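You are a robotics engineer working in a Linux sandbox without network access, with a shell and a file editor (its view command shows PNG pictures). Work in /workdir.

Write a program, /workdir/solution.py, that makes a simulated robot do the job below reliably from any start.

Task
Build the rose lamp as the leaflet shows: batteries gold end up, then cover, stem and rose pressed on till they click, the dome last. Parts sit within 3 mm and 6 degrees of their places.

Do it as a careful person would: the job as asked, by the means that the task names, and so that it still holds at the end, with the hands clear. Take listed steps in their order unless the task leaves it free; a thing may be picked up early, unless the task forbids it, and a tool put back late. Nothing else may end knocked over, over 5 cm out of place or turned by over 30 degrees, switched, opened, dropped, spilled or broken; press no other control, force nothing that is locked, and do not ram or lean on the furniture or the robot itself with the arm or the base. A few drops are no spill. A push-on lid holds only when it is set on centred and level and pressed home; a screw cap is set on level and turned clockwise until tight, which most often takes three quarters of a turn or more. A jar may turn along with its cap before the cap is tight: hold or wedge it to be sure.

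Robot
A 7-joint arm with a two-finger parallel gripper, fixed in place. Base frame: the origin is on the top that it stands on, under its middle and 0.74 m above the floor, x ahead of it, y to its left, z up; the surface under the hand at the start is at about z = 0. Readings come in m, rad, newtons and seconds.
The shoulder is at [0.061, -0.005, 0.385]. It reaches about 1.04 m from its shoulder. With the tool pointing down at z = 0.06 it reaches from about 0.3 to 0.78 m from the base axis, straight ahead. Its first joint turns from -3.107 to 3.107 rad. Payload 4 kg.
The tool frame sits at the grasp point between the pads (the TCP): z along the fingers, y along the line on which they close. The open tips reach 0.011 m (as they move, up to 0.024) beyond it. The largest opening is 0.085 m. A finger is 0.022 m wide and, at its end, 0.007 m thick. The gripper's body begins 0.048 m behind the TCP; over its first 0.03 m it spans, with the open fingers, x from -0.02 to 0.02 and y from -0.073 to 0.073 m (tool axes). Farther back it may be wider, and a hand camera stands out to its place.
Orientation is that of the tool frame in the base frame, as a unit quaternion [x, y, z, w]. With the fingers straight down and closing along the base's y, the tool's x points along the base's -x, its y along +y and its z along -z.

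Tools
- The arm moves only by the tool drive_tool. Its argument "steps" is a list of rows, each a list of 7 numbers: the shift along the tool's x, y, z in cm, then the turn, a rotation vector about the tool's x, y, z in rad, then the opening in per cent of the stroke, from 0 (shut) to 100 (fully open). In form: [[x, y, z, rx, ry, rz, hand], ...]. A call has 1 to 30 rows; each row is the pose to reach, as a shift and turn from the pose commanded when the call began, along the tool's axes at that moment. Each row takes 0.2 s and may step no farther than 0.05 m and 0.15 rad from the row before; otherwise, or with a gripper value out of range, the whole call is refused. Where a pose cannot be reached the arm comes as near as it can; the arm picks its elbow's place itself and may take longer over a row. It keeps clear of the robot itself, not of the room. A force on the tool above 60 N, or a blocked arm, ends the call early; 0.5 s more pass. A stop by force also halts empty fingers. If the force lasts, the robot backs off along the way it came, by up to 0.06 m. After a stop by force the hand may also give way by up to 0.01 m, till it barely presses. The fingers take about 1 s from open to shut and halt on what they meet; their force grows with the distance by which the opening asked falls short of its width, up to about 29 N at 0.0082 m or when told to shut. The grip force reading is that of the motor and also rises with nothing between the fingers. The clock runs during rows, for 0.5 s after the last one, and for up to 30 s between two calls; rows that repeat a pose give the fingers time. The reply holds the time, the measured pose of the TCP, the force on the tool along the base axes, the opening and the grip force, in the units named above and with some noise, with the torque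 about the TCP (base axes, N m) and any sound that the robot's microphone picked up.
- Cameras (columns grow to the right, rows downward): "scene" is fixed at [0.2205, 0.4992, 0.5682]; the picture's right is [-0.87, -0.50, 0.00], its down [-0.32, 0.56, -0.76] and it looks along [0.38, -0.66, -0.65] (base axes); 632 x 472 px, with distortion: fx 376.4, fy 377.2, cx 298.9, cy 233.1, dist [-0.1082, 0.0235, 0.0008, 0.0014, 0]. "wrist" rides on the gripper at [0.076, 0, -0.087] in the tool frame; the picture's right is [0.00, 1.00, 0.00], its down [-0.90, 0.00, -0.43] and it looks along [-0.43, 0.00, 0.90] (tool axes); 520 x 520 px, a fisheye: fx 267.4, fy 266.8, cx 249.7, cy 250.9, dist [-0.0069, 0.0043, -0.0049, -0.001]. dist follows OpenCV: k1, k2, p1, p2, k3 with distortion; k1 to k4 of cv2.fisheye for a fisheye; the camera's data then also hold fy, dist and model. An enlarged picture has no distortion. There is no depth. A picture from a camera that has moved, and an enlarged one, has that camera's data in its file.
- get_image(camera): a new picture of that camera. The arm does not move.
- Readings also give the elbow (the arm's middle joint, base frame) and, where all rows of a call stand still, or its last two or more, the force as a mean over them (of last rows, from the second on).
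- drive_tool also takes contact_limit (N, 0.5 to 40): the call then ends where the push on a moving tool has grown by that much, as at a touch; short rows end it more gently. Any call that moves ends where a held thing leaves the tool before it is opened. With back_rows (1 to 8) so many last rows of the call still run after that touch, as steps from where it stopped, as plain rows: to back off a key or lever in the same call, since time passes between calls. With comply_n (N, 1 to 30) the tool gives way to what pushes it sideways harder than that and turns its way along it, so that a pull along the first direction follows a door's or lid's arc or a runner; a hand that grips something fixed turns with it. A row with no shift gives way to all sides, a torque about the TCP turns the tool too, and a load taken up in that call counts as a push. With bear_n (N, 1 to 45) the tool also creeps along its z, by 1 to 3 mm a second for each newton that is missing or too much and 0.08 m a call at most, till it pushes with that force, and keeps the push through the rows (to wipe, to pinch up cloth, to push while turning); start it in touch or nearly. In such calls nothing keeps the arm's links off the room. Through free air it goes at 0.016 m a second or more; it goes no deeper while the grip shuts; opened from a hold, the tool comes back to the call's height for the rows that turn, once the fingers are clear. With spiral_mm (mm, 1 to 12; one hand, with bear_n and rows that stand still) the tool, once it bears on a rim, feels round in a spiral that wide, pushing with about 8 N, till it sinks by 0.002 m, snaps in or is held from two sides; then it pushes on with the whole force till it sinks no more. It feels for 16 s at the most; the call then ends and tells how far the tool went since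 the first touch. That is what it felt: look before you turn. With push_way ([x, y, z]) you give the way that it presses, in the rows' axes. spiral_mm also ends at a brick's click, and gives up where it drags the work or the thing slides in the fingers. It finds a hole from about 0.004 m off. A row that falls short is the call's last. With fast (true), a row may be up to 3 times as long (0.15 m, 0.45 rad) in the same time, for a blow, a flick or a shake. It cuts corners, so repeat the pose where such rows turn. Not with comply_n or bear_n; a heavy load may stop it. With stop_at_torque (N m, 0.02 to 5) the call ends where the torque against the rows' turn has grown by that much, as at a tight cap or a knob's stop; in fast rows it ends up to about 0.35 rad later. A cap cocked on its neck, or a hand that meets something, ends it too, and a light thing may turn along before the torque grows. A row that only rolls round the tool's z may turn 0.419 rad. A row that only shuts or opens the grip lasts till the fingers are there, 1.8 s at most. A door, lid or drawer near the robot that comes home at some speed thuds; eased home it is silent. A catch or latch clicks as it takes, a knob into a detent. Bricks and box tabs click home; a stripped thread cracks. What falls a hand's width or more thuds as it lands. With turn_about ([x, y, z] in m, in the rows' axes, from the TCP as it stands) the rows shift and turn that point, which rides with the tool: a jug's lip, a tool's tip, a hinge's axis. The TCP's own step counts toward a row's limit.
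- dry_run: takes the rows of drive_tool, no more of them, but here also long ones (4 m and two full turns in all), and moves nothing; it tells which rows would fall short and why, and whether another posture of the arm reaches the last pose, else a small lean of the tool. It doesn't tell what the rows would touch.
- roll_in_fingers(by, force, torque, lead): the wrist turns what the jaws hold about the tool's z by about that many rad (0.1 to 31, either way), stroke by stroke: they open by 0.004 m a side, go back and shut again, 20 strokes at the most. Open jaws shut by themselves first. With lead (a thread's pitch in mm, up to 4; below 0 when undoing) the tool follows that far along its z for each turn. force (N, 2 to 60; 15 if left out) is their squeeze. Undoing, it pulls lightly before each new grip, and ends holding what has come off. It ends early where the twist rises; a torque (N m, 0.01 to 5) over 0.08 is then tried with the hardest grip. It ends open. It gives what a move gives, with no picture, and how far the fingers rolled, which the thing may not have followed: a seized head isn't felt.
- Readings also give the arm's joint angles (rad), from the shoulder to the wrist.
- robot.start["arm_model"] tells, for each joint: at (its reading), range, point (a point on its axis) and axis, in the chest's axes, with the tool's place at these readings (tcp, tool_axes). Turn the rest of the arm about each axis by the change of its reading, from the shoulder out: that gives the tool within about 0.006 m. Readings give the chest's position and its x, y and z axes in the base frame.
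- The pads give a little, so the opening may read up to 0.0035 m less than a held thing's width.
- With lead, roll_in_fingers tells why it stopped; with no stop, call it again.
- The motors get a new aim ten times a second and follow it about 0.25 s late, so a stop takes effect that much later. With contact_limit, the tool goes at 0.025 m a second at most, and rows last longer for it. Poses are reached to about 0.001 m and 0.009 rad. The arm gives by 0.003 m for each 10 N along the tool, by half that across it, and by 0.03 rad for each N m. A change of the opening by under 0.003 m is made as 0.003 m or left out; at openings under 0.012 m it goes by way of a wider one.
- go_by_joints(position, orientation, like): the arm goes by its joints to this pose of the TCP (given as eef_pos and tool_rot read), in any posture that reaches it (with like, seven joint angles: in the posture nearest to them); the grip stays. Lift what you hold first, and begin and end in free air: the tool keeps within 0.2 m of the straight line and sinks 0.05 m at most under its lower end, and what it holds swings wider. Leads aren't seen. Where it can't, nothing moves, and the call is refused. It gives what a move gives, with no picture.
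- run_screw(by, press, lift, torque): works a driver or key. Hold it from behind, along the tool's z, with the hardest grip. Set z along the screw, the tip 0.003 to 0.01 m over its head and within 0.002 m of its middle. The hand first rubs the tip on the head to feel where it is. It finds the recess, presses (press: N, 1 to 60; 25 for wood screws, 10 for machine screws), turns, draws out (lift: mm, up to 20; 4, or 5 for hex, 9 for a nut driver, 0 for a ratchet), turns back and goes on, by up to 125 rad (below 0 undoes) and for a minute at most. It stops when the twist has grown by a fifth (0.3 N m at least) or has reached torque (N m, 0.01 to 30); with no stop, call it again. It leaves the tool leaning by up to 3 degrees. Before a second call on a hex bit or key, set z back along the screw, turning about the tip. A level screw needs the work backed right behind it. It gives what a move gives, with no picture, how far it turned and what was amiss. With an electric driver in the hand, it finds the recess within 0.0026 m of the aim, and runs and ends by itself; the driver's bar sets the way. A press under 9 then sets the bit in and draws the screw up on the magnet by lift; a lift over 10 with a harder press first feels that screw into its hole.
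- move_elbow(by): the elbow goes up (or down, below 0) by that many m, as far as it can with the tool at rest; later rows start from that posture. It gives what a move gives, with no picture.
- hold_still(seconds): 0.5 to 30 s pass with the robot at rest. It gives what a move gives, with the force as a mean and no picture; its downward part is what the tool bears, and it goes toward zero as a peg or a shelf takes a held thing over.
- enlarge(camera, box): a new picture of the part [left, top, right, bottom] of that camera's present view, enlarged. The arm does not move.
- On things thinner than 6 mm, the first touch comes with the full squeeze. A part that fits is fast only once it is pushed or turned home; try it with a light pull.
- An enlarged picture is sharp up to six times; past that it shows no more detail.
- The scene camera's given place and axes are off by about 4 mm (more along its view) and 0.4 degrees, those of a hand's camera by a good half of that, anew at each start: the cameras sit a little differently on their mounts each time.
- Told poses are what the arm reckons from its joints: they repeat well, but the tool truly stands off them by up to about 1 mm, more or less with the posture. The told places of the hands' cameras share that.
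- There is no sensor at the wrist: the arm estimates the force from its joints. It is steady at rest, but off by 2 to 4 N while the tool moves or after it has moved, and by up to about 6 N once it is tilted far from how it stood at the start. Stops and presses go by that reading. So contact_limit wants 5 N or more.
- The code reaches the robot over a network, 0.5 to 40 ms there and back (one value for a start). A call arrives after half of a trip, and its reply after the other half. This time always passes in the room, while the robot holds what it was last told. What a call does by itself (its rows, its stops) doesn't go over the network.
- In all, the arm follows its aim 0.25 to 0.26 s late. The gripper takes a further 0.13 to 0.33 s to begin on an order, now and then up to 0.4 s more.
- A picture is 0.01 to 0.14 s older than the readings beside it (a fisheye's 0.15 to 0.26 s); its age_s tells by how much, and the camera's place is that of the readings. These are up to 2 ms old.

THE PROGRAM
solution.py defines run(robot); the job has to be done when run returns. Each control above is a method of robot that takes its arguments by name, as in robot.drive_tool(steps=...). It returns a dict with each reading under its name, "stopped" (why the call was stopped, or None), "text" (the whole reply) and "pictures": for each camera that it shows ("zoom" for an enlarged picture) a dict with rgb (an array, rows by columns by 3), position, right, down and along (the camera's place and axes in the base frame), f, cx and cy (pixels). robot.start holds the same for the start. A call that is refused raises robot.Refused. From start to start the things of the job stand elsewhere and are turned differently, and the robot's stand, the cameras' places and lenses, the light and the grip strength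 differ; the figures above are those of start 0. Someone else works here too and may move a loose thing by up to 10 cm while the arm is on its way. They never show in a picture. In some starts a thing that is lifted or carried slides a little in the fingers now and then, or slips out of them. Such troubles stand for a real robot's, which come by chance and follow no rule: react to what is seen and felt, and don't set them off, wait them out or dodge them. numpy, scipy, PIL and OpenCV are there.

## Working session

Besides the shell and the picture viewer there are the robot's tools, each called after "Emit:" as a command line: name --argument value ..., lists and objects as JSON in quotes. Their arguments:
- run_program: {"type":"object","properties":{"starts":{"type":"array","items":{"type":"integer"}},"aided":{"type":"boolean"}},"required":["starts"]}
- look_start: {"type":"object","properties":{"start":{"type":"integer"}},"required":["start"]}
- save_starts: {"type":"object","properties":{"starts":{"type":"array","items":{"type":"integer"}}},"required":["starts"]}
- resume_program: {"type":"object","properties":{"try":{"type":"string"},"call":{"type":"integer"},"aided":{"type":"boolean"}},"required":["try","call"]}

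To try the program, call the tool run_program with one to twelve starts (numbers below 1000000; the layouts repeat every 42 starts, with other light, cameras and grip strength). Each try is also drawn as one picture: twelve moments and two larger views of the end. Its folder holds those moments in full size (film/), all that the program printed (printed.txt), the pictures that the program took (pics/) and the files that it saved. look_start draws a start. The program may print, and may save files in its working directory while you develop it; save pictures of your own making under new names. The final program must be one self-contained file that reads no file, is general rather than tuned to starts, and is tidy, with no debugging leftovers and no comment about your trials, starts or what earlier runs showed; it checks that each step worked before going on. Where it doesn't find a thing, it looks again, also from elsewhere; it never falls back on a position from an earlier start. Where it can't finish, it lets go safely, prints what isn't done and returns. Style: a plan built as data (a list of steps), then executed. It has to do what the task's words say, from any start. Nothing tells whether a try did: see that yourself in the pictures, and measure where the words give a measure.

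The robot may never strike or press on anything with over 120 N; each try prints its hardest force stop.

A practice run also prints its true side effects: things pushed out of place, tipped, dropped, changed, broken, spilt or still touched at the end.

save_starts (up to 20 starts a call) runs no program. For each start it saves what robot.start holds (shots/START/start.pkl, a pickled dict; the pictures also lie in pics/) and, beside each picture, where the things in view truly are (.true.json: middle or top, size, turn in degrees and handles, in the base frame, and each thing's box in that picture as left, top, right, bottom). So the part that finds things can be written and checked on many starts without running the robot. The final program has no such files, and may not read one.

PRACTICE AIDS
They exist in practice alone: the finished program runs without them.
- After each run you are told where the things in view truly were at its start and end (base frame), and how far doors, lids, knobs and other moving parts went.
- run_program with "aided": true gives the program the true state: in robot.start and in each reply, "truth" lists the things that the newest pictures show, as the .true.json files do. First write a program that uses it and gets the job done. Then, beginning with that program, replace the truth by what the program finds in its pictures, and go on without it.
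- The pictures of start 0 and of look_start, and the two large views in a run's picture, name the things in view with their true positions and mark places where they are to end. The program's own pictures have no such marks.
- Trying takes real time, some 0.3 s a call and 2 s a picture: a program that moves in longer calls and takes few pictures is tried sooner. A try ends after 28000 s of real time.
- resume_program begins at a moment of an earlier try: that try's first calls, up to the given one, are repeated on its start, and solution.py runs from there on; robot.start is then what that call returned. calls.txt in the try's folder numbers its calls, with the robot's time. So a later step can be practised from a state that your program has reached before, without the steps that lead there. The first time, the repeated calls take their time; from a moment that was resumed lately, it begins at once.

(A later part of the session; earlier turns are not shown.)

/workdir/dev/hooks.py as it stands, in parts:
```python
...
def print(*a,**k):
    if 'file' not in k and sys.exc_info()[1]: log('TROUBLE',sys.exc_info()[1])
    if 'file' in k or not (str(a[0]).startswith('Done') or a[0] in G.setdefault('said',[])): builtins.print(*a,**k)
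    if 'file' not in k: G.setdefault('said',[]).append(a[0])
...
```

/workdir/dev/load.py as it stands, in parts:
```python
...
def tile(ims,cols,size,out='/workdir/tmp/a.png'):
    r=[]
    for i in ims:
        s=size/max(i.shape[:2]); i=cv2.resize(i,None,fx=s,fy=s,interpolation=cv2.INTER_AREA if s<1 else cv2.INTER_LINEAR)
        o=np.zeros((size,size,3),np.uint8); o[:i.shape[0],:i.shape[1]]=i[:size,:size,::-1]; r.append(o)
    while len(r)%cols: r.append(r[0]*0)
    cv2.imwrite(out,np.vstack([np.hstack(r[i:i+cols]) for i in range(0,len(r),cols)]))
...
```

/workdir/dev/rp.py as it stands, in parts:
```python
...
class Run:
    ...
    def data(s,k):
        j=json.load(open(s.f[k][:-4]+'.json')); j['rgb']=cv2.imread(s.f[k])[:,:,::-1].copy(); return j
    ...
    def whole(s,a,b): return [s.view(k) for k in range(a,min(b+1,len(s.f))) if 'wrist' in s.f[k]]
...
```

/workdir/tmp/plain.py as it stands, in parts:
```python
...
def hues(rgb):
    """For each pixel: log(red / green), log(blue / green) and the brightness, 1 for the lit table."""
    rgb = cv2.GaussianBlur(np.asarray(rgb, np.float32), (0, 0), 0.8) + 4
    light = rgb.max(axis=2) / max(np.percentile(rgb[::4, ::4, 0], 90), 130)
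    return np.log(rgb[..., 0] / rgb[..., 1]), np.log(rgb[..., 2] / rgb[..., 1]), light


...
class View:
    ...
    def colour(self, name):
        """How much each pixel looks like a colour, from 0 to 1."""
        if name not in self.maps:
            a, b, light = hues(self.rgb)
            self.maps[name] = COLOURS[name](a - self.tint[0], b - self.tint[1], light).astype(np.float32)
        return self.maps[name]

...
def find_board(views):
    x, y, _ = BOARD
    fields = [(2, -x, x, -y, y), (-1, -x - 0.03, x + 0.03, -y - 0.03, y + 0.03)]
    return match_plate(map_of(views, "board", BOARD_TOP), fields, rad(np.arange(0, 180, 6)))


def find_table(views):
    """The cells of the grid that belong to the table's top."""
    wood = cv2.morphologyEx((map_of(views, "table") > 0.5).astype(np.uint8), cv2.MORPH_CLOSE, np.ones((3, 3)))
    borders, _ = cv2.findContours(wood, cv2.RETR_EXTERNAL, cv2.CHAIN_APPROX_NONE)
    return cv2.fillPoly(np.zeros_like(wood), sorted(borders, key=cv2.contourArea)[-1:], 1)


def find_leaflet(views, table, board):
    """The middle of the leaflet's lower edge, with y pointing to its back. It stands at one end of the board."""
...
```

View /workdir/runs/039_start190/film.png

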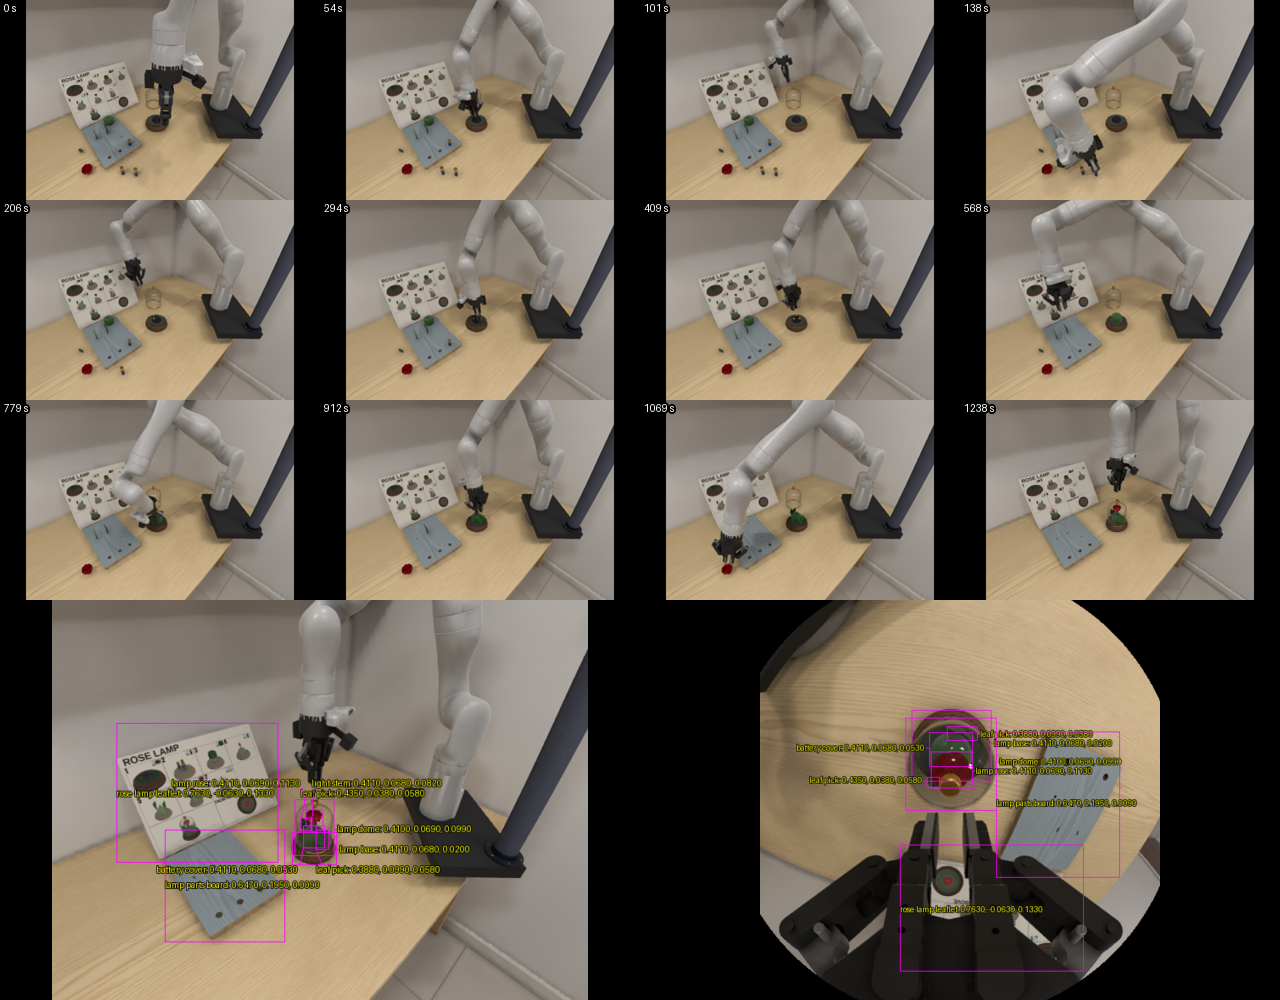

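Emit:
run_program --starts '[31,32,33,34,35,36,37,38,39,40,41]'

```text
start 31: the program ran to its end; ended at 1189 s after 734 calls; force stops 0; side effects: none; picture: runs/040_start31/film.png
truly, at the start (base frame, m): lamp base middle [0.279, 0.145, 0.02], turned -42.0 degrees; battery middle [0.431, 0.339, 0.025], turned -66.0 degrees; battery middle [0.425, 0.38, 0.025], turned 126.0 degrees; battery middle [0.605, 0.355, 0.025], turned -81.0 degrees; leaf pick middle [0.605, 0.251, 0.042], turned -135.0 degrees; leaf pick middle [0.562, 0.209, 0.042], turned -135.0 degrees; lamp dome middle [0.292, -0.107, 0.072], turned 139.0 degrees; battery cover middle [0.58, 0.127, 0.037], turned -135.0 degrees; light stem middle [0.481, 0.226, 0.029], turned -135.0 degrees; lamp rose middle [0.728, 0.29, 0.02], turned 141.0 degrees; rose lamp leaflet middle [0.664, -0.016, 0.133], turned -134.0 degrees
truly, at the end (base frame, m): lamp base middle [0.279, 0.145, 0.02], turned -42.0 degrees; leaf pick middle [0.308, 0.119, 0.058], turned -43.0 degrees; leaf pick middle [0.251, 0.171, 0.058], turned -42.0 degrees; lamp dome middle [0.279, 0.145, 0.099], turned -170.0 degrees; battery cover middle [0.279, 0.145, 0.053], turned -156.0 degrees; lamp rose middle [0.279, 0.145, 0.113], turned 51.0 degrees; lamp parts board middle [0.541, 0.23, 0.009], turned -135.0 degrees; rose lamp leaflet middle [0.664, -0.016, 0.133], turned -134.0 degrees
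Done: put battery 1 in, gold end up
Done: put battery 2 in, gold end up
Done: put battery 3 in, gold end up
Done: press the cover on
Done: press the stem on
Done: push leaf 1 into its slot
Done: push leaf 2 into its slot
Done: press the rose on
Done: set the dome over it all

start 32: the program ran to its end; ended at 1125 s after 686 calls; force stops 0; side effects: none; picture: runs/040_start32/film.png
truly, at the start (base frame, m): lamp base middle [0.339, 0.114, 0.02], turned 135.0 degrees; battery middle [0.58, 0.451, 0.025], turned 47.0 degrees; battery middle [0.61, 0.416, 0.025], turned 116.0 degrees; battery middle [0.463, 0.308, 0.029], turned -135.0 degrees; leaf pick middle [0.64, 0.286, 0.042], turned -135.0 degrees; leaf pick middle [0.598, 0.244, 0.042], turned -135.0 degrees; lamp dome middle [0.391, -0.048, 0.072], turned -133.0 degrees; battery cover middle [0.615, 0.163, 0.037], turned -135.0 degrees; light stem middle [0.702, 0.34, 0.006], turned 49.0 degrees; lamp rose middle [0.709, 0.252, 0.038], turned -68.0 degrees; rose lamp leaflet middle [0.693, 0.016, 0.133], turned -136.0 degrees; lamp parts board middle [0.576, 0.265, 0.009], turned -135.0 degrees
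truly, at the end (base frame, m): lamp base middle [0.339, 0.114, 0.02], turned 135.0 degrees; leaf pick middle [0.311, 0.141, 0.058], turned 136.0 degrees; leaf pick middle [0.366, 0.087, 0.058], turned -44.0 degrees; lamp dome middle [0.339, 0.115, 0.099], turned -133.0 degrees; battery cover middle [0.339, 0.114, 0.053], turned 153.0 degrees; lamp rose middle [0.339, 0.114, 0.113], turned 67.0 degrees; lamp parts board middle [0.576, 0.265, 0.009], turned -135.0 degrees; rose lamp leaflet middle [0.693, 0.016, 0.133], turned -136.0 degrees
Done: put battery 1 in, gold end up
Done: put battery 2 in, gold end up
Done: put battery 3 in, gold end up
Done: press the cover on
Done: press the stem on
Done: push leaf 1 into its slot
Done: push leaf 2 into its slot
Done: press the rose on
Done: set the dome over it all

start 33: the program ran to its end; ended at 1224 s after 735 calls; force stops 0; side effects: none; picture: runs/040_start33/film.png
truly, at the start (base frame, m): lamp base middle [0.371, 0.086, 0.02], turned -58.0 degrees; battery middle [0.505, 0.416, 0.025], turned 89.0 degrees; battery middle [0.479, 0.304, 0.025], turned -125.0 degrees; battery middle [0.499, 0.202, 0.029], turned -135.0 degrees; leaf pick middle [0.675, 0.18, 0.042], turned -135.0 degrees; leaf pick middle [0.633, 0.138, 0.042], turned -135.0 degrees; lamp dome middle [0.347, -0.146, 0.072], turned 156.0 degrees; battery cover middle [0.651, 0.057, 0.037], turned -135.0 degrees; light stem middle [0.778, 0.199, 0.006], turned -44.0 degrees; lamp rose middle [0.715, 0.279, 0.02], turned 95.0 degrees; rose lamp leaflet middle [0.728, -0.089, 0.133], turned -135.0 degrees; lamp parts board middle [0.612, 0.159, 0.009], turned -135.0 degrees
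truly, at the end (base frame, m): lamp base middle [0.371, 0.086, 0.02], turned -58.0 degrees; leaf pick middle [0.392, 0.053, 0.058], turned 122.0 degrees; leaf pick middle [0.351, 0.118, 0.058], turned -58.0 degrees; lamp dome middle [0.371, 0.086, 0.099], turned -156.0 degrees; battery cover middle [0.371, 0.086, 0.053], turned 179.0 degrees; lamp rose middle [0.372, 0.087, 0.113], turned -30.0 degrees; lamp parts board middle [0.611, 0.159, 0.009], turned -135.0 degrees; rose lamp leaflet middle [0.728, -0.089, 0.133], turned -135.0 degrees
Done: put battery 1 in, gold end up
Done: put battery 2 in, gold end up
Done: put battery 3 in, gold end up
Done: press the cover on
Done: press the stem on
Done: push leaf 1 into its slot
Done: push leaf 2 into its slot
Done: press the rose on
set the dome over it all: the dome is no longer where it was
Done: set the dome over it all

start 34: the program ran to its end; ended at 1113 s after 678 calls; force stops 0; side effects: none; picture: runs/040_start34/film.png
truly, at the start (base frame, m): lamp base middle [0.458, 0.141, 0.02], turned -138.0 degrees; battery middle [0.543, 0.401, 0.025], turned 86.0 degrees; battery middle [0.552, 0.483, 0.025], turned -150.0 degrees; battery middle [0.507, 0.341, 0.025], turned -33.0 degrees; leaf pick middle [0.711, 0.286, 0.042], turned -135.0 degrees; leaf pick middle [0.668, 0.244, 0.042], turned -135.0 degrees; lamp dome middle [0.397, -0.025, 0.072], turned -56.0 degrees; battery cover middle [0.686, 0.162, 0.037], turned -135.0 degrees; light stem middle [0.577, 0.348, 0.024], turned 47.0 degrees; lamp rose middle [0.769, 0.365, 0.02], turned -91.0 degrees
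truly, at the end (base frame, m): lamp base middle [0.458, 0.141, 0.02], turned -138.0 degrees; leaf pick middle [0.429, 0.115, 0.058], turned 40.0 degrees; leaf pick middle [0.487, 0.166, 0.058], turned 41.0 degrees; lamp dome middle [0.459, 0.141, 0.099], turned -37.0 degrees; battery cover middle [0.458, 0.141, 0.053], turned 127.0 degrees; light stem middle [0.458, 0.141, 0.082], turned 145.0 degrees; lamp rose middle [0.458, 0.141, 0.113], turned 68.0 degrees; lamp parts board middle [0.647, 0.265, 0.009], turned -135.0 degrees; rose lamp leaflet middle [0.765, 0.011, 0.133], turned -134.0 degrees
Done: put battery 1 in, gold end up
Done: put battery 2 in, gold end up
Done: put battery 3 in, gold end up
Done: press the cover on
Done: press the stem on
Done: push leaf 1 into its slot
Done: push leaf 2 into its slot
Done: press the rose on
Done: set the dome over it all

start 35: the program ran to its end; ended at 1160 s after 703 calls; force stops 0; side effects: none; picture: runs/040_start35/film.png
truly, at the start (base frame, m): lamp base middle [0.315, -0.187, 0.02], turned -14.0 degrees; battery middle [0.653, -0.104, 0.025], turned -92.0 degrees; battery middle [0.551, 0.064, 0.025], turned -137.0 degrees; battery middle [0.495, -0.11, 0.029], turned -180.0 degrees; leaf pick middle [0.605, -0.25, 0.042], turned 180.0 degrees; leaf pick middle [0.545, -0.25, 0.042], turned -180.0 degrees; lamp dome middle [0.141, -0.248, 0.072], turned 117.0 degrees; battery cover middle [0.5, -0.32, 0.037], turned -180.0 degrees; light stem middle [0.653, -0.211, 0.006], turned 12.0 degrees; lamp rose middle [0.688, -0.292, 0.02], turned -80.0 degrees; rose lamp leaflet middle [0.445, -0.485, 0.133], turned 180.0 degrees; lamp parts board middle [0.545, -0.22, 0.009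], turned -180.0 degrees
truly, at the end (base frame, m): lamp base middle [0.328, -0.089, 0.02], turned -13.0 degrees; leaf pick middle [0.366, -0.098, 0.058], turned 168.0 degrees; leaf pick middle [0.29, -0.081, 0.058], turned 168.0 degrees; lamp dome middle [0.327, -0.089, 0.099], turned 176.0 degrees; battery cover middle [0.328, -0.089, 0.053], turned -110.0 degrees; lamp rose middle [0.328, -0.09, 0.113], turned 153.0 degrees; lamp parts board middle [0.545, -0.22, 0.009], turned -180.0 degrees; rose lamp leaflet middle [0.445, -0.485, 0.133], turned 180.0 degrees
Done: put battery 1 in, gold end up
Done: put battery 2 in, gold end up
Done: put battery 3 in, gold end up
Done: press the cover on
Done: press the stem on
Done: push leaf 1 into its slot
Done: push leaf 2 into its slot
Done: press the rose on
Done: set the dome over it all

start 36: the program ran to its end; ended at 1260 s after 800 calls; force stops 0; side effects: none; picture: runs/040_start36/film.png
truly, at the start (base frame, m): lamp base middle [0.445, 0.025, 0.02], turned -73.0 degrees; battery middle [0.491, 0.317, 0.025], turned -60.0 degrees; battery middle [0.503, 0.431, 0.025], turned 58.0 degrees; battery middle [0.678, 0.316, 0.025], turned -162.0 degrees; leaf pick middle [0.675, 0.18, 0.042], turned -135.0 degrees; leaf pick middle [0.633, 0.138, 0.042], turned -135.0 degrees; lamp dome middle [0.407, -0.202, 0.072], turned 15.0 degrees; battery cover middle [0.651, 0.056, 0.037], turned -135.0 degrees; light stem middle [0.503, 0.203, 0.024], turned -147.0 degrees; lamp rose middle [0.733, 0.228, 0.02], turned -14.0 degrees; rose lamp leaflet middle [0.738, -0.095, 0.133], turned -135.0 degrees; lamp parts board middle [0.612, 0.159, 0.009], turned -135.0 degrees
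truly, at the end (base frame, m): lamp base middle [0.446, 0.025, 0.02], turned -73.0 degrees; leaf pick middle [0.457, -0.012, 0.058], turned 107.0 degrees; leaf pick middle [0.434, 0.062, 0.058], turned -73.0 degrees; lamp dome middle [0.446, 0.025, 0.099], turned 47.0 degrees; battery cover middle [0.446, 0.025, 0.053], turned -177.0 degrees; lamp rose middle [0.446, 0.025, 0.113], turned 78.0 degrees; lamp parts board middle [0.612, 0.158, 0.009], turned -135.0 degrees; rose lamp leaflet middle [0.738, -0.095, 0.133], turned -135.0 degrees
Done: put battery 1 in, gold end up
Done: put battery 2 in, gold end up
Done: put battery 3 in, gold end up
Done: press the cover on
press the stem on: the stem goes in without a click, so it may be upside down
Done: press the stem on
Done: push leaf 1 into its slot
push leaf 2 into its slot: a part is no longer where it was
Done: push leaf 2 into its slot
Done: press the rose on
Done: set the dome over it all

start 37: the program ran to its end; ended at 999 s after 626 calls; force stops 0; side effects: none; picture: runs/040_start37/film.png
truly, at the start (base frame, m): lamp base middle [0.389, 0.217, 0.02], turned -115.0 degrees; battery middle [0.572, 0.538, 0.025], turned -121.0 degrees; battery middle [0.536, 0.511, 0.025], turned -60.0 degrees; battery middle [0.727, 0.419, 0.025], turned -27.0 degrees; leaf pick middle [0.64, 0.357, 0.042], turned -135.0 degrees; leaf pick middle [0.598, 0.315, 0.042], turned -135.0 degrees; lamp dome middle [0.354, 0.023, 0.072], turned 135.0 degrees; battery cover middle [0.615, 0.233, 0.037], turned -135.0 degrees; light stem middle [0.516, 0.332, 0.029], turned -135.0 degrees; lamp rose middle [0.636, 0.485, 0.02], turned 13.0 degrees; lamp parts board middle [0.576, 0.336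, 0.009], turned -135.0 degrees; rose lamp leaflet middle [0.693, 0.078, 0.133], turned -135.0 degrees
truly, at the end (base frame, m): lamp base middle [0.39, 0.217, 0.02], turned -115.0 degrees; leaf pick middle [0.374, 0.182, 0.058], turned 65.0 degrees; leaf pick middle [0.406, 0.252, 0.058], turned 65.0 degrees; lamp dome middle [0.389, 0.217, 0.099], turned 156.0 degrees; battery cover middle [0.39, 0.217, 0.053], turned 180.0 degrees; light stem middle [0.39, 0.217, 0.082], turned -132.0 degrees; lamp rose middle [0.39, 0.217, 0.113], turned -153.0 degrees; lamp parts board middle [0.576, 0.336, 0.009], turned -135.0 degrees; rose lamp leaflet middle [0.693, 0.078, 0.133], turned -135.0 degrees
Done: put battery 1 in, gold end up
Done: put battery 2 in, gold end up
Done: put battery 3 in, gold end up
Done: press the cover on
Done: press the stem on
Done: push leaf 1 into its slot
Done: push leaf 2 into its slot
Done: press the rose on
Done: set the dome over it all

start 38: the program ran to its end; ended at 1213 s after 735 calls; force stops 0; side effects: none; picture: runs/040_start38/film.png
truly, at the start (base frame, m): lamp base middle [0.49, 0.113, 0.02], turned -154.0 degrees; battery middle [0.57, 0.403, 0.025], turned 84.0 degrees; battery middle [0.527, 0.391, 0.025], turned 60.0 degrees; battery middle [0.569, 0.272, 0.029], turned -135.0 degrees; leaf pick middle [0.746, 0.251, 0.042], turned -135.0 degrees; leaf pick middle [0.704, 0.209, 0.042], turned -135.0 degrees; lamp dome middle [0.483, -0.105, 0.072], turned 134.0 degrees; battery cover middle [0.721, 0.127, 0.037], turned -135.0 degrees; light stem middle [0.783, 0.322, 0.006], turned -37.0 degrees; lamp rose middle [0.839, 0.271, 0.02], turned -143.0 degrees; lamp parts board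 middle [0.682, 0.23, 0.009], turned -135.0 degrees
truly, at the end (base frame, m): lamp base middle [0.491, 0.113, 0.02], turned -154.0 degrees; leaf pick middle [0.456, 0.096, 0.058], turned 26.0 degrees; leaf pick middle [0.525, 0.13, 0.058], turned 26.0 degrees; lamp dome middle [0.491, 0.114, 0.099], turned 164.0 degrees; battery cover middle [0.491, 0.113, 0.053], turned -16.0 degrees; light stem middle [0.491, 0.113, 0.082], turned 103.0 degrees; lamp rose middle [0.491, 0.113, 0.113], turned -43.0 degrees; lamp parts board middle [0.682, 0.23, 0.009], turned -135.0 degrees; rose lamp leaflet middle [0.799, -0.028, 0.133], turned -135.0 degrees
Done: put battery 1 in, gold end up
Done: put battery 2 in, gold end up
Done: put battery 3 in, gold end up
Done: press the cover on
press the stem on: the stem is no longer where it was
Done: press the stem on
Done: push leaf 1 into its slot
Done: push leaf 2 into its slot
Done: press the rose on
Done: set the dome over it all

start 39: the program ran to its end; ended at 1037 s after 628 calls; force stops 0; side effects: none; picture: runs/040_start39/film.png
truly, at the start (base frame, m): lamp base middle [0.424, 0.053, 0.02], turned -137.0 degrees; battery middle [0.522, 0.3, 0.025], turned -118.0 degrees; battery middle [0.67, 0.29, 0.025], turned -159.0 degrees; battery middle [0.499, 0.202, 0.029], turned -135.0 degrees; leaf pick middle [0.675, 0.18, 0.042], turned -135.0 degrees; leaf pick middle [0.633, 0.138, 0.042], turned -135.0 degrees; lamp dome middle [0.348, -0.123, 0.072], turned -178.0 degrees; battery cover middle [0.651, 0.057, 0.037], turned -135.0 degrees; light stem middle [0.75, 0.253, 0.006], turned -136.0 degrees; lamp rose middle [0.768, 0.17, 0.02], turned 136.0 degrees; rose lamp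 leaflet middle [0.753, -0.07, 0.133], turned -136.0 degrees; lamp parts board middle [0.612, 0.159, 0.009], turned -135.0 degrees
truly, at the end (base frame, m): lamp base middle [0.425, 0.054, 0.02], turned -137.0 degrees; leaf pick middle [0.397, 0.028, 0.058], turned 43.0 degrees; leaf pick middle [0.453, 0.08, 0.058], turned -136.0 degrees; lamp dome middle [0.425, 0.055, 0.099], turned -147.0 degrees; battery cover middle [0.425, 0.054, 0.053], turned 175.0 degrees; lamp rose middle [0.426, 0.054, 0.113], turned -81.0 degrees; lamp parts board middle [0.611, 0.158, 0.009], turned -135.0 degrees; rose lamp leaflet middle [0.753, -0.07, 0.133], turned -136.0 degrees
Done: put battery 1 in, gold end up
Done: put battery 2 in, gold end up
Done: put battery 3 in, gold end up
Done: press the cover on
Done: press the stem on
Done: push leaf 1 into its slot
Done: push leaf 2 into its slot
Done: press the rose on
Done: set the dome over it all

start 40: the program ran to its end; ended at 1596 s after 1046 calls; force stops 0; side effects: none; picture: runs/040_start40/film.png
truly, at the start (base frame, m): lamp base middle [0.361, 0.128, 0.02], turned -39.0 degrees; battery middle [0.523, 0.423, 0.025], turned 151.0 degrees; battery middle [0.556, 0.392, 0.025], turned -40.0 degrees; battery middle [0.659, 0.332, 0.025], turned -166.0 degrees; leaf pick middle [0.605, 0.251, 0.042], turned -135.0 degrees; leaf pick middle [0.562, 0.208, 0.042], turned -135.0 degrees; lamp dome middle [0.341, -0.066, 0.072], turned 36.0 degrees; battery cover middle [0.58, 0.127, 0.037], turned -135.0 degrees; light stem middle [0.602, 0.33, 0.006], turned -75.0 degrees; lamp rose middle [0.694, 0.216, 0.038], turned -177.0 degrees; lamp parts board middle [0.541, 0.23, 0.009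], turned -135.0 degrees; rose lamp leaflet middle [0.657, -0.028, 0.133], turned -135.0 degrees
truly, at the end (base frame, m): lamp base middle [0.361, 0.129, 0.02], turned -40.0 degrees; leaf pick middle [0.39, 0.104, 0.058], turned -40.0 degrees; leaf pick middle [0.331, 0.154, 0.058], turned -40.0 degrees; lamp dome middle [0.311, -0.163, 0.052], turned -25.0 degrees; battery cover middle [0.361, 0.129, 0.053], turned -148.0 degrees; light stem middle [0.361, 0.129, 0.082], turned -46.0 degrees; lamp rose middle [0.361, 0.129, 0.113], turned -54.0 degrees
Done: put battery 1 in, gold end up
Done: put battery 2 in, gold end up
Done: put battery 3 in, gold end up
Done: press the cover on
press the stem on: the part slipped out of the fingers
Done: press the stem on
Done: push leaf 1 into its slot
Done: push leaf 2 into its slot
Done: press the rose on
set the dome over it all: the part slipped out of the fingers
set the dome over it all: no dome is to be found
set the dome over it all: no dome is to be found
set the dome over it all: no dome is to be found
Stopped: the dome is not to be found. Not done: set the dome over it all.

start 41: the program ran to its end; ended at 95 s after 74 calls; force stops 0; side effects: none; picture: runs/040_start41/film.png
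truly, at the start (base frame, m): lamp base middle [0.468, 0.076, 0.02], turned 175.0 degrees; battery middle [0.498, 0.423, 0.025], turned -13.0 degrees; battery middle [0.541, 0.403, 0.025], turned -119.0 degrees; battery middle [0.484, 0.32, 0.025], turned -60.0 degrees; leaf pick middle [0.675, 0.251, 0.042], turned -135.0 degrees; leaf pick middle [0.633, 0.208, 0.042], turned -135.0 degrees; lamp dome middle [0.376, -0.062, 0.072], turned 131.0 degrees; battery cover middle [0.651, 0.127, 0.037], turned -135.0 degrees; light stem middle [0.809, 0.253, 0.006], turned 1.0 degrees; lamp rose middle [0.691, 0.348, 0.02], turned 16.0 degrees; lamp parts board middle [0.612, 0.23, 0.009], turned -135.0 degrees
truly, at the end (base frame, m): lamp base middle [0.468, 0.076, 0.02], turned 175.0 degrees; battery middle [0.498, 0.423, 0.025], turned -13.0 degrees; battery middle [0.541, 0.403, 0.025], turned -119.0 degrees; battery middle [0.484, 0.32, 0.025], turned -60.0 degrees; leaf pick middle [0.675, 0.251, 0.042], turned -135.0 degrees; leaf pick middle [0.633, 0.208, 0.042], turned -135.0 degrees; lamp dome middle [0.376, -0.062, 0.072], turned 131.0 degrees; battery cover middle [0.651, 0.127, 0.037], turned -135.0 degrees; light stem middle [0.809, 0.253, 0.006], turned 1.0 degrees; lamp rose middle [0.691, 0.348, 0.02], turned 16.0 degrees; rose lamp leaflet middle [0.728, -0.028, 0.133], turned -135.0 degrees
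put battery 1 in, gold end up: the parts board and the leaflet are not to be seen
put battery 1 in, gold end up: the parts board and the leaflet are not to be seen
put battery 1 in, gold end up: the parts board and the leaflet are not to be seen
Stopped: the base and the dome and the cover and the rose and the leaf and the battery and the stem is not to be found. Not done: put battery 1 in, gold end up; put battery 2 in, gold end up; put battery 3 in, gold end up; press the cover on; press the stem on; push leaf 1 into its slot; push leaf 2 into its slot; press the rose on; set the dome over it all.
```

View /workdir/runs/040_start41/film.png

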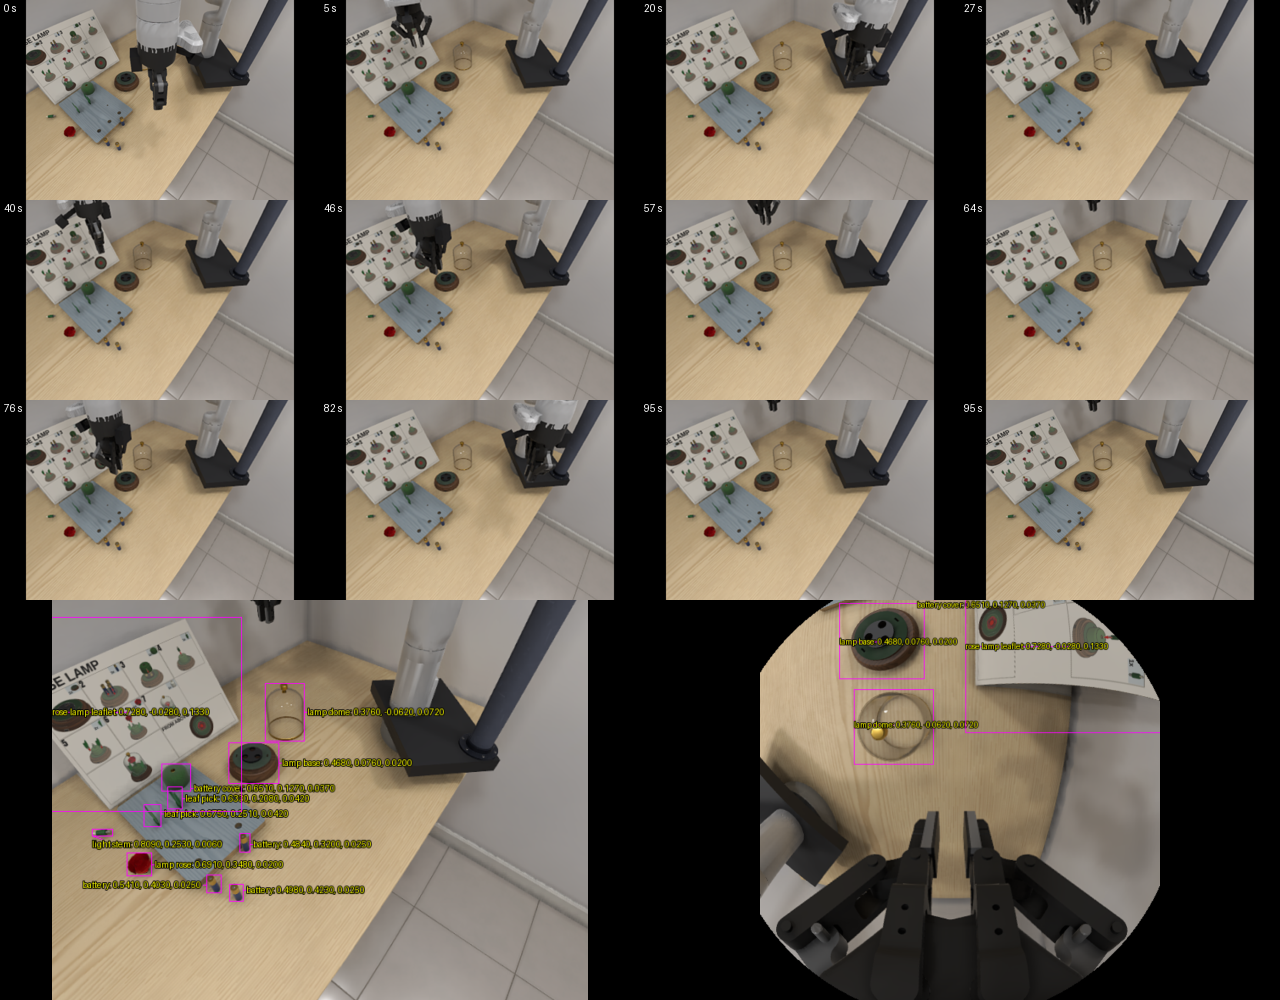

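```bash
cd /workdir/dev; cat > fx.py <<'EOF'
from rp import *
r=Run(sys.argv[1]); vs=r.whole(1,int(sys.argv[2])); print(r.tint,len(vs))
for n in (3,7):
    v=vs[:n]; table=find_table(v); b,s=find_board(v); l,o=find_leaflet(v,table,b); print(n,b.p,np.degrees(b.yaw),s,l.p,np.degrees(l.yaw),o)
ims=[v.rgb for v in vs[:4]]
for c in ('board','paper'): ims+=[np.dstack([255*v.colour(c)]*3).astype(np.uint8) for v in vs[:4]]
tile(ims,4,400)
EOF
python3 fx.py 040_start41 7
```

```text
(np.float32(-0.11818995), np.float32(0.15540048)) 7
3 [ 0.895 -0.235  0.   ] 90.0 0.0015450323 [ 0.35 -0.75  0.  ] 79.0 0.4518547
7 [ 0.895 -0.235  0.   ] 90.0 0.0015450323 [ 0.81 -0.73  0.  ] -99.00000000000006 0.48485592
```

View /workdir/tmp/a.png

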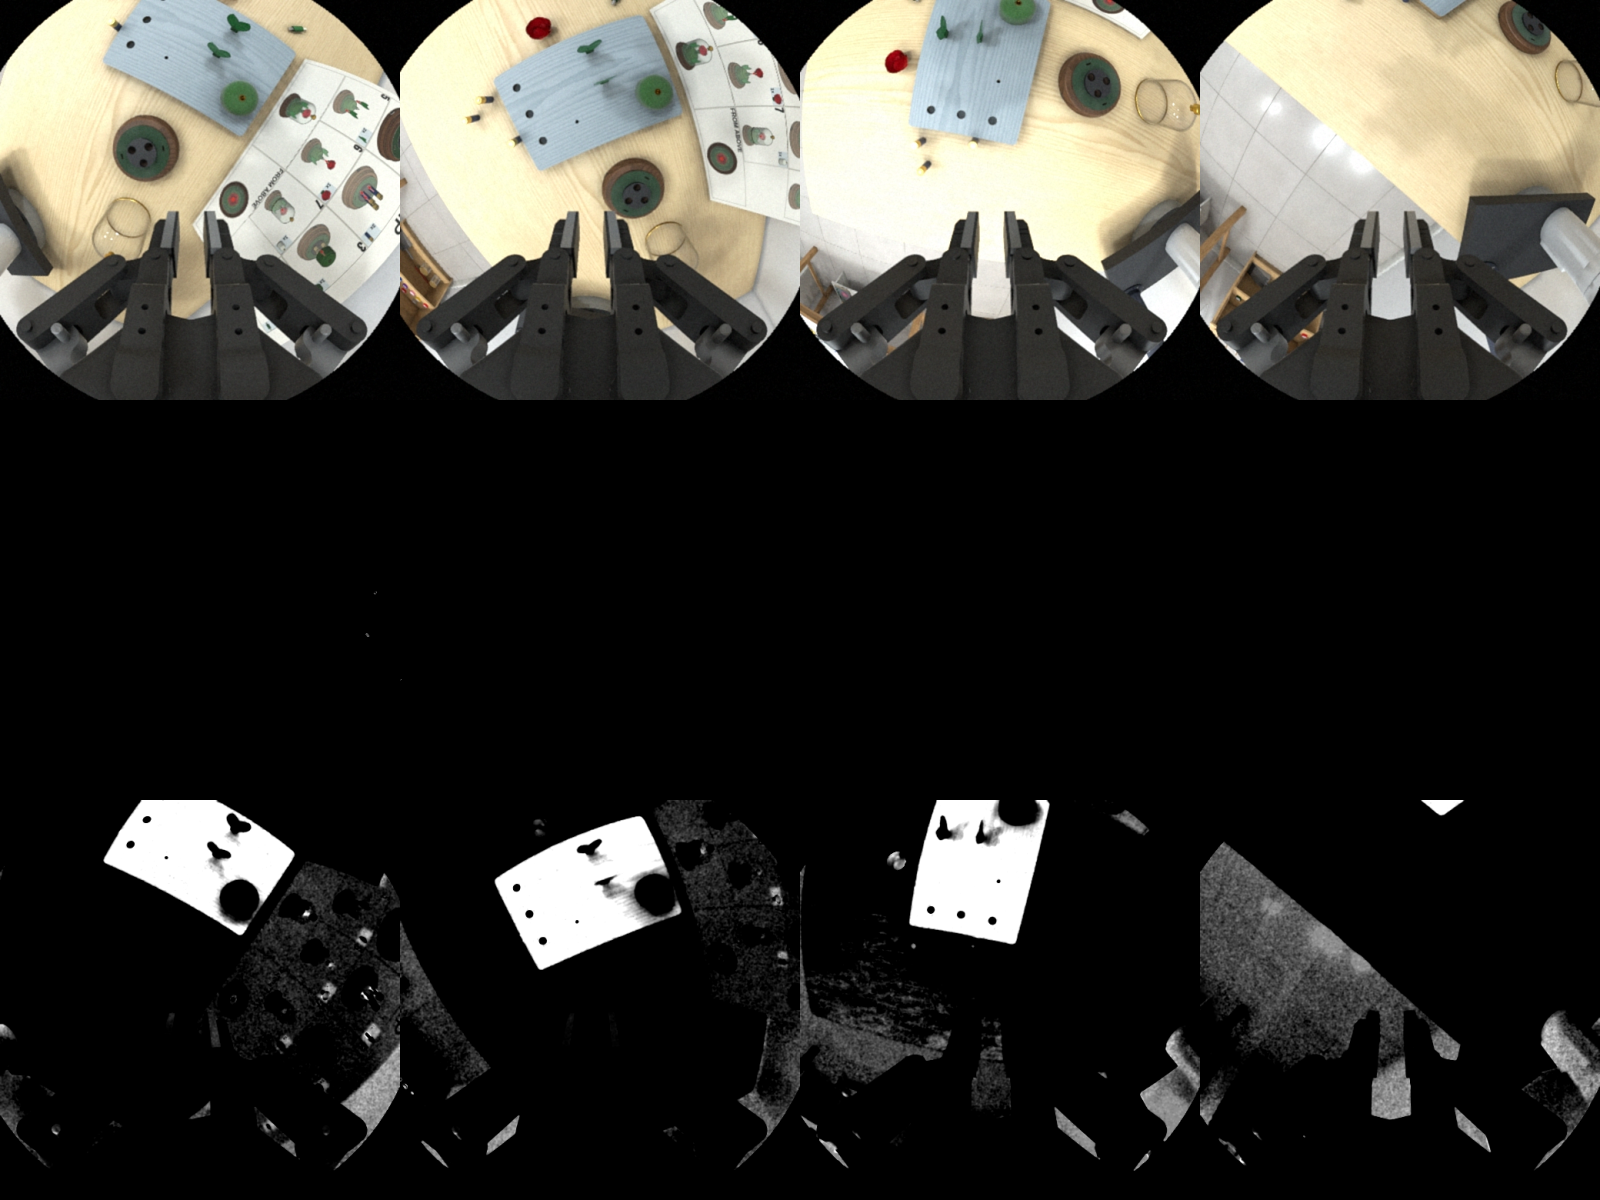

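```bash
cd /workdir/dev; cat > tint.py <<'EOF'
from rp import *
seen={}
for d in sorted(glob.glob('/workdir/runs/0*start*')):
    if len(glob.glob(d+'/pics/*.png'))>8: seen[int(d.split('start')[1])]=d
rows=[]
for s,d in sorted(seen.items()):
    r=Run(d.split('/')[-1]); rgb=r.data(0)['rgb']; ws=[k for k in range(1,6) if 'wrist' in r.f[k]][:3]
    if len(ws)<3: continue
    ims=[r.data(k)['rgb'] for k in ws]; A=[]; 
    H=[hues(i) for i in ims]; a,b,l=(np.concatenate([h[j][::2,::2].ravel() for h in H]) for j in range(3)); mx=np.concatenate([i.max(axis=2)[::2,::2].ravel() for i in ims])
    blue=(b-a>0.08)&(l>0.45)&(mx<250)&(b>-0.1)
    dark=(mx>22)&(mx<70)&(abs(a)<0.3)&(abs(b)<0.3)
    wood=(abs(a-0.12)<0.16)&(abs(b+0.25)<0.18)&(a-b>0.2)&(l>0.55)&(mx<245)
    rows.append((s,np.percentile(rgb[::4,::4,0],90),np.mean(rgb.max(axis=2)>=253),np.mean(mx>=253),*r.tint,np.median(a[blue]),np.median(b[blue]),np.median(a[dark]),np.median(b[dark]),np.median(a[wood])-0.12,np.median(b[wood])+0.25))
R=np.array(rows); np.save('/workdir/tmp/tint.npy',R); print(len(R))
print('start p90 clip0 clip13 | tint | board | dark | wood unclipped')
for x in R[np.argsort(-R[:,3])][[*range(22),*range(30,len(R),14)]]: print('%4d %4.0f %.2f %.2f | %6.3f %6.3f | %6.3f %6.3f | %6.3f %6.3f | %6.3f %6.3f'%tuple(x))
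ok=R[:,2]<0.02
for n,c in (('board',6),('dark',8),('wood',10)): print(n,np.median(R[ok,c:c+2]-R[ok,4:6],axis=0),np.std(R[ok,c:c+2]-R[ok,4:6],axis=0))
print('tint',R[ok,4:6].mean(0),R[ok,4:6].std(0),R[ok,4:6].min(0),R[ok,4:6].max(0))
EOF
python3 tint.py
```

```text
161
start p90 clip0 clip13 | tint | board | dark | wood unclipped
  85  255 0.23 0.27 |  0.026 -0.010 | -0.056  0.028 |  0.080 -0.081 |  0.043 -0.020
  41  255 0.38 0.17 | -0.118  0.155 | -0.100  0.047 |  0.005 -0.045 | -0.028  0.015
 105  254 0.12 0.07 |  0.010 -0.015 | -0.072  0.009 |  0.066 -0.107 |  0.021 -0.030
  97  252 0.10 0.06 |  0.030 -0.014 | -0.283 -0.008 |  0.088 -0.112 |  0.038 -0.033
 140  216 0.00 0.03 |  0.012  0.006 | -0.066  0.017 |  0.065 -0.091 |  0.015 -0.005
  46  227 0.00 0.02 |  0.033  0.007 | -0.191  0.008 |  0.093 -0.096 |  0.038 -0.006
  96  246 0.07 0.01 |  0.013 -0.003 | -0.066  0.017 |  0.060 -0.089 |  0.012 -0.005
   1  248 0.07 0.01 |  0.005  0.003 | -0.067  0.017 |  0.058 -0.086 |  0.007  0.001
 174  250 0.07 0.01 |  0.036 -0.021 | -0.022  0.216 |  0.093 -0.120 |  0.039 -0.032
  15  245 0.06 0.00 |  0.048 -0.020 |    nan    nan |  0.103 -0.106 |  0.046 -0.018
 194  237 0.02 0.00 |  0.033  0.007 | -0.052  0.031 |  0.090 -0.083 |  0.034  0.011
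 147  215 0.00 0.00 |  0.035 -0.023 |    nan    nan |  0.089 -0.110 |  0.035 -0.019
 107  250 0.08 0.00 |  0.035  0.001 | -0.209 -0.002 |  0.095 -0.093 |  0.038 -0.005
 185  220 0.00 0.00 |  0.003 -0.018 | -0.071  0.016 |  0.046 -0.087 | -0.003  0.009
  50  245 0.07 0.00 | -0.069  0.062 | -0.134  0.067 | -0.031 -0.025 | -0.067  0.052
 177  209 0.00 0.00 |  0.062 -0.059 |  0.032  0.116 |  0.125 -0.157 |  0.056 -0.037
  23  251 0.07 0.00 |  0.017  0.003 | -0.066  0.016 |  0.075 -0.093 |  0.021  0.004
 150  199 0.00 0.00 |  0.036 -0.009 |    nan    nan |  0.096 -0.112 |  0.037 -0.014
  35  243 0.06 0.00 |  0.024 -0.003 | -0.047  0.050 |  0.084 -0.108 |  0.026 -0.010
   8  200 0.00 0.00 | -0.004  0.017 | -0.070  0.033 |  0.044 -0.065 | -0.006  0.023
  32  209 0.00 0.00 | -0.010  0.020 | -0.073  0.028 |  0.038 -0.072 | -0.010  0.017
  25  236 0.00 0.00 |  0.040 -0.024 | -0.172 -0.001 |  0.095 -0.118 |  0.039 -0.027
 142  243 0.02 0.00 |  0.034  0.008 | -0.019  0.073 |  0.093 -0.092 |  0.035  0.008
 100  195 0.00 0.00 |  0.009  0.002 | -0.067  0.016 |  0.059 -0.094 |  0.008 -0.002
  84  214 0.00 0.00 |  0.015 -0.011 | -0.070  0.198 |  0.071 -0.112 |  0.018 -0.017
  36  180 0.00 0.00 |  0.015 -0.002 | -0.059  0.027 |  0.062 -0.074 |  0.013  0.008
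 186  189 0.00 0.00 |  0.034 -0.033 |  0.000  0.158 |  0.092 -0.117 |  0.033 -0.024
 175  201 0.00 0.00 |  0.003  0.015 | -0.063  0.039 |  0.051 -0.058 |  0.000  0.026
 183  180 0.00 0.00 | -0.059  0.039 | -0.127  0.057 | -0.024 -0.041 | -0.059  0.040
  95  216 0.00 0.00 |  0.018 -0.013 | -0.011  0.105 |  0.084 -0.122 |  0.021 -0.016
  60  172 0.00 0.00 |  0.025 -0.022 | -0.061  0.022 |  0.068 -0.086 |  0.020 -0.004
 187  166 0.00 0.00 | -0.009  0.041 | -0.078  0.060 |  0.031 -0.035 | -0.010  0.042
board [nan nan] [nan nan]
dark [ 0.053  -0.0941] [0.0066 0.0109]
wood [ 0.0008 -0.0029] [0.0025 0.009 ]
tint [0.0093 0.0054] [0.0246 0.0224] [-0.1021 -0.0586] [0.0622 0.0786]
numpy/_core/fromnumeric.py:3860: RuntimeWarning: Mean of empty slice.
  return _methods._mean(a, axis=axis, dtype=dtype,
numpy/_core/_methods.py:144: RuntimeWarning: invalid value encountered in divide
  ret = ret.dtype.type(ret / rcount)
```

View /workdir/runs/040_start40/film.png

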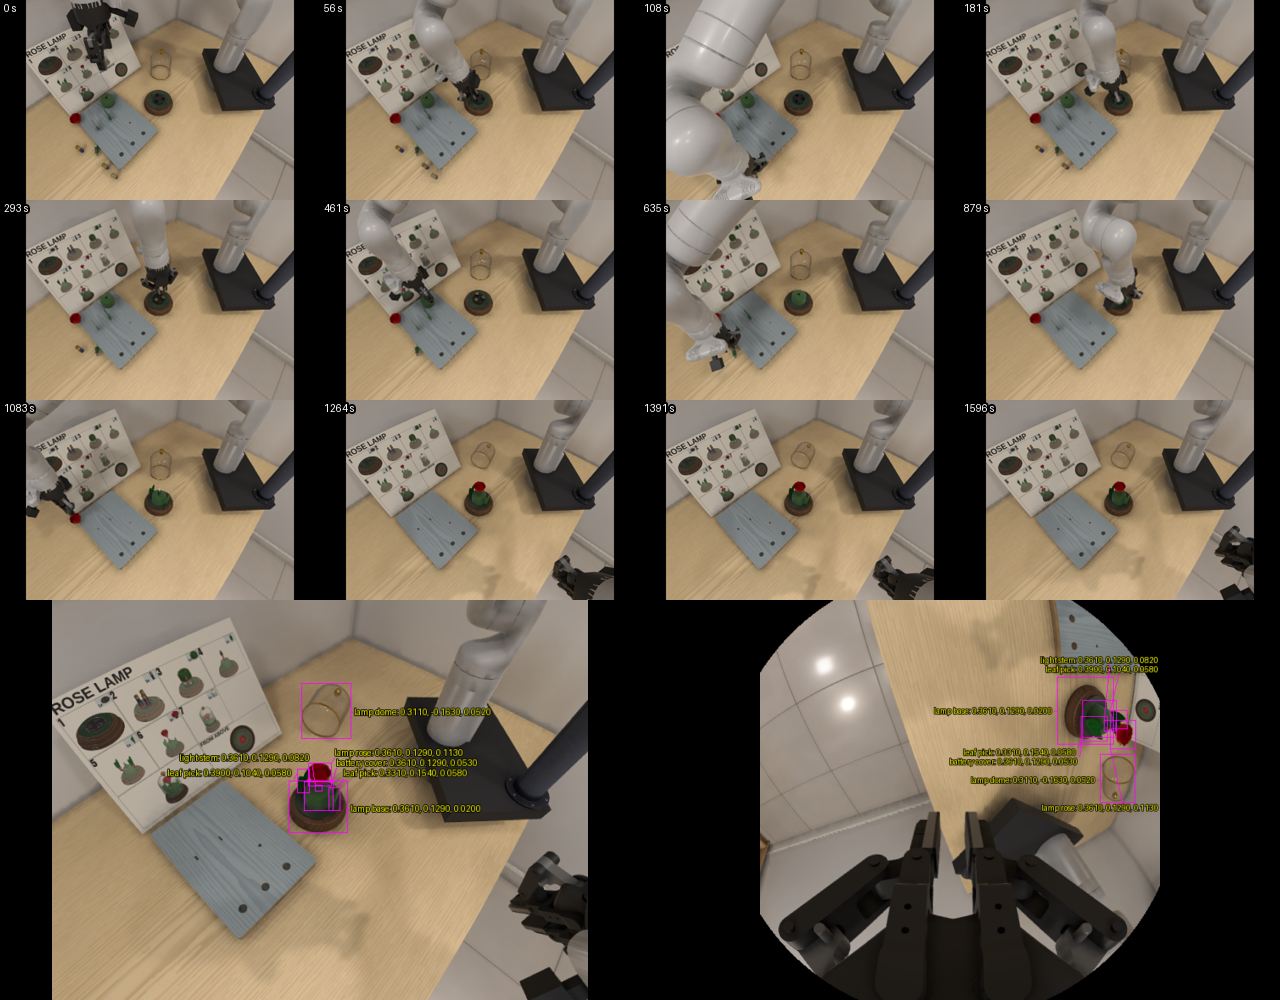

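```bash
cd /workdir; cat runs/040_start40/printed.txt | head -20; ls runs/040_start40; grep -n "" runs/040_start40/calls.txt | sed -n '745,790p' | awk '{printf "%s %s %s; ", $1,$2,$4}'; echo; ls runs/040_start40/pics/*.png | sed 's/.*\///' | sort -n | awk '{print NR-2": "$0}' | sed -n '160,200p' | tr '\n' ' '
```

```text
Done: put battery 1 in, gold end up
Done: put battery 2 in, gold end up
Done: put battery 3 in, gold end up
Done: press the cover on
press the stem on: the part slipped out of the fingers
Done: press the stem on
Done: push leaf 1 into its slot
Done: push leaf 2 into its slot
Done: press the rose on
set the dome over it all: the part slipped out of the fingers
set the dome over it all: no dome is to be found
set the dome over it all: no dome is to be found
set the dome over it all: no dome is to be found
Stopped: the dome is not to be found. Not done: set the dome over it all.
calls.txt
film
film.png
pics
printed.txt
solution.py
745:745 1226.0 get_image; 746:746 1226.4 get_image; 747:747 1232.1 drive_tool; 748:748 1233.4 drive_tool; 749:749 1234.1 drive_tool; 750:750 1234.1 get_image; 751:751 1236.6 drive_tool; 752:752 1237.3 drive_tool; 753:753 1237.4 get_image; 754:754 1238.4 drive_tool; 755:755 1240.4 go_by_joints; 756:756 1242.8 drive_tool; 757:757 1244.1 go_by_joints; 758:758 1245.0 drive_tool; 759:759 1245.8 drive_tool; 760:760 1245.8 get_image; 761:761 1248.1 drive_tool; 762:762 1248.8 drive_tool; 763:763 1248.9 get_image; 764:764 1252.5 drive_tool; 765:765 1253.2 drive_tool; 766:766 1253.2 get_image; 767:767 1255.9 drive_tool; 768:768 1256.6 drive_tool; 769:769 1256.7 get_image; 770:770 1259.3 drive_tool; 771:771 1260.0 drive_tool; 772:772 1260.0 get_image; 773:773 1262.4 drive_tool; 774:774 1263.1 drive_tool; 775:775 1263.1 get_image; 776:776 1264.2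 get_image; 777:777 1271.2 drive_tool; 778:778 1272.2 drive_tool; 779:779 1272.9 drive_tool; 780:780 1272.9 get_image; 781:781 1277.2 drive_tool; 782:782 1277.9 drive_tool; 783:783 1277.9 get_image; 784:784 1279.5 drive_tool; 785:785 1280.2 drive_tool; 786:786 1280.2 get_image; 787:787 1282.0 drive_tool; 788:788 1282.8 drive_tool; 789:789 1282.8 get_image; 790:790 1285.1 drive_tool; 
158: 787_wrist.png 159: 790_wrist.png 160: 793_wrist.png 161: 798_wrist.png 162: 801_wrist.png 163: 802_scene.png 164: 806_wrist.png 165: 809_wrist.png 166: 816_wrist.png 167: 819_wrist.png 168: 822_wrist.png 169: 825_wrist.png 170: 828_wrist.png 171: 831_wrist.png 172: 832_scene.png 173: 836_wrist.png 174: 839_wrist.png 175: 842_wrist.png 176: 845_wrist.png 177: 848_wrist.png 178: 851_wrist.png 179: 855_wrist.png 180: 858_wrist.png 181: 861_wrist.png 182: 864_wrist.png 183: 867_wrist.png 184: 870_wrist.png 185: 873_wrist.png 186: 876_wrist.png 187: 879_wrist.png 188: 882_wrist.png 189: 885_wrist.png 190: 888_wrist.png 191: 893_wrist.png 192: 896_wrist.png 193: 899_wrist.png 194: 903_wrist.png 195: 906_wrist.png 196: 909_wrist.png 197: 910_scene.png 198: 914_wrist.png 
```

Emit:
save_starts --starts '[1000,1001,1002,1003,1004,1005,1006,1007,1008,1009,1010,1011,1012,1013,1014,1015,1016,1017,1018,1019]'

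```text
shots/1000: start.pkl, pics/000_scene.true.json, pics/000_wrist.true.json
shots/1001: start.pkl, pics/000_scene.true.json, pics/000_wrist.true.json
shots/1002: start.pkl, pics/000_scene.true.json, pics/000_wrist.true.json
shots/1003: start.pkl, pics/000_scene.true.json, pics/000_wrist.true.json
shots/1004: start.pkl, pics/000_scene.true.json, pics/000_wrist.true.json
shots/1005: start.pkl, pics/000_scene.true.json, pics/000_wrist.true.json
shots/1006: start.pkl, pics/000_scene.true.json, pics/000_wrist.true.json
shots/1007: start.pkl, pics/000_scene.true.json, pics/000_wrist.true.json
shots/1008: start.pkl, pics/000_scene.true.json, pics/000_wrist.true.json
shots/1009: start.pkl, pics/000_scene.true.json, pics/000_wrist.true.json
shots/1010: start.pkl, pics/000_scene.true.json, pics/000_wrist.true.json
shots/1011: start.pkl, pics/000_scene.true.json, pics/000_wrist.true.json
shots/1012: start.pkl, pics/000_scene.true.json, pics/000_wrist.true.json
shots/1013: start.pkl, pics/000_scene.true.json, pics/000_wrist.true.json
shots/1014: start.pkl, pics/000_scene.true.json, pics/000_wrist.true.json
shots/1015: start.pkl, pics/000_scene.true.json, pics/000_wrist.true.json
shots/1016: start.pkl, pics/000_scene.true.json, pics/000_wrist.true.json
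shots/1017: start.pkl, pics/000_scene.true.json, pics/000_wrist.true.json
shots/1018: start.pkl, pics/000_scene.true.json, pics/000_wrist.true.json
shots/1019: start.pkl, pics/000_scene.true.json, pics/000_wrist.true.json
```

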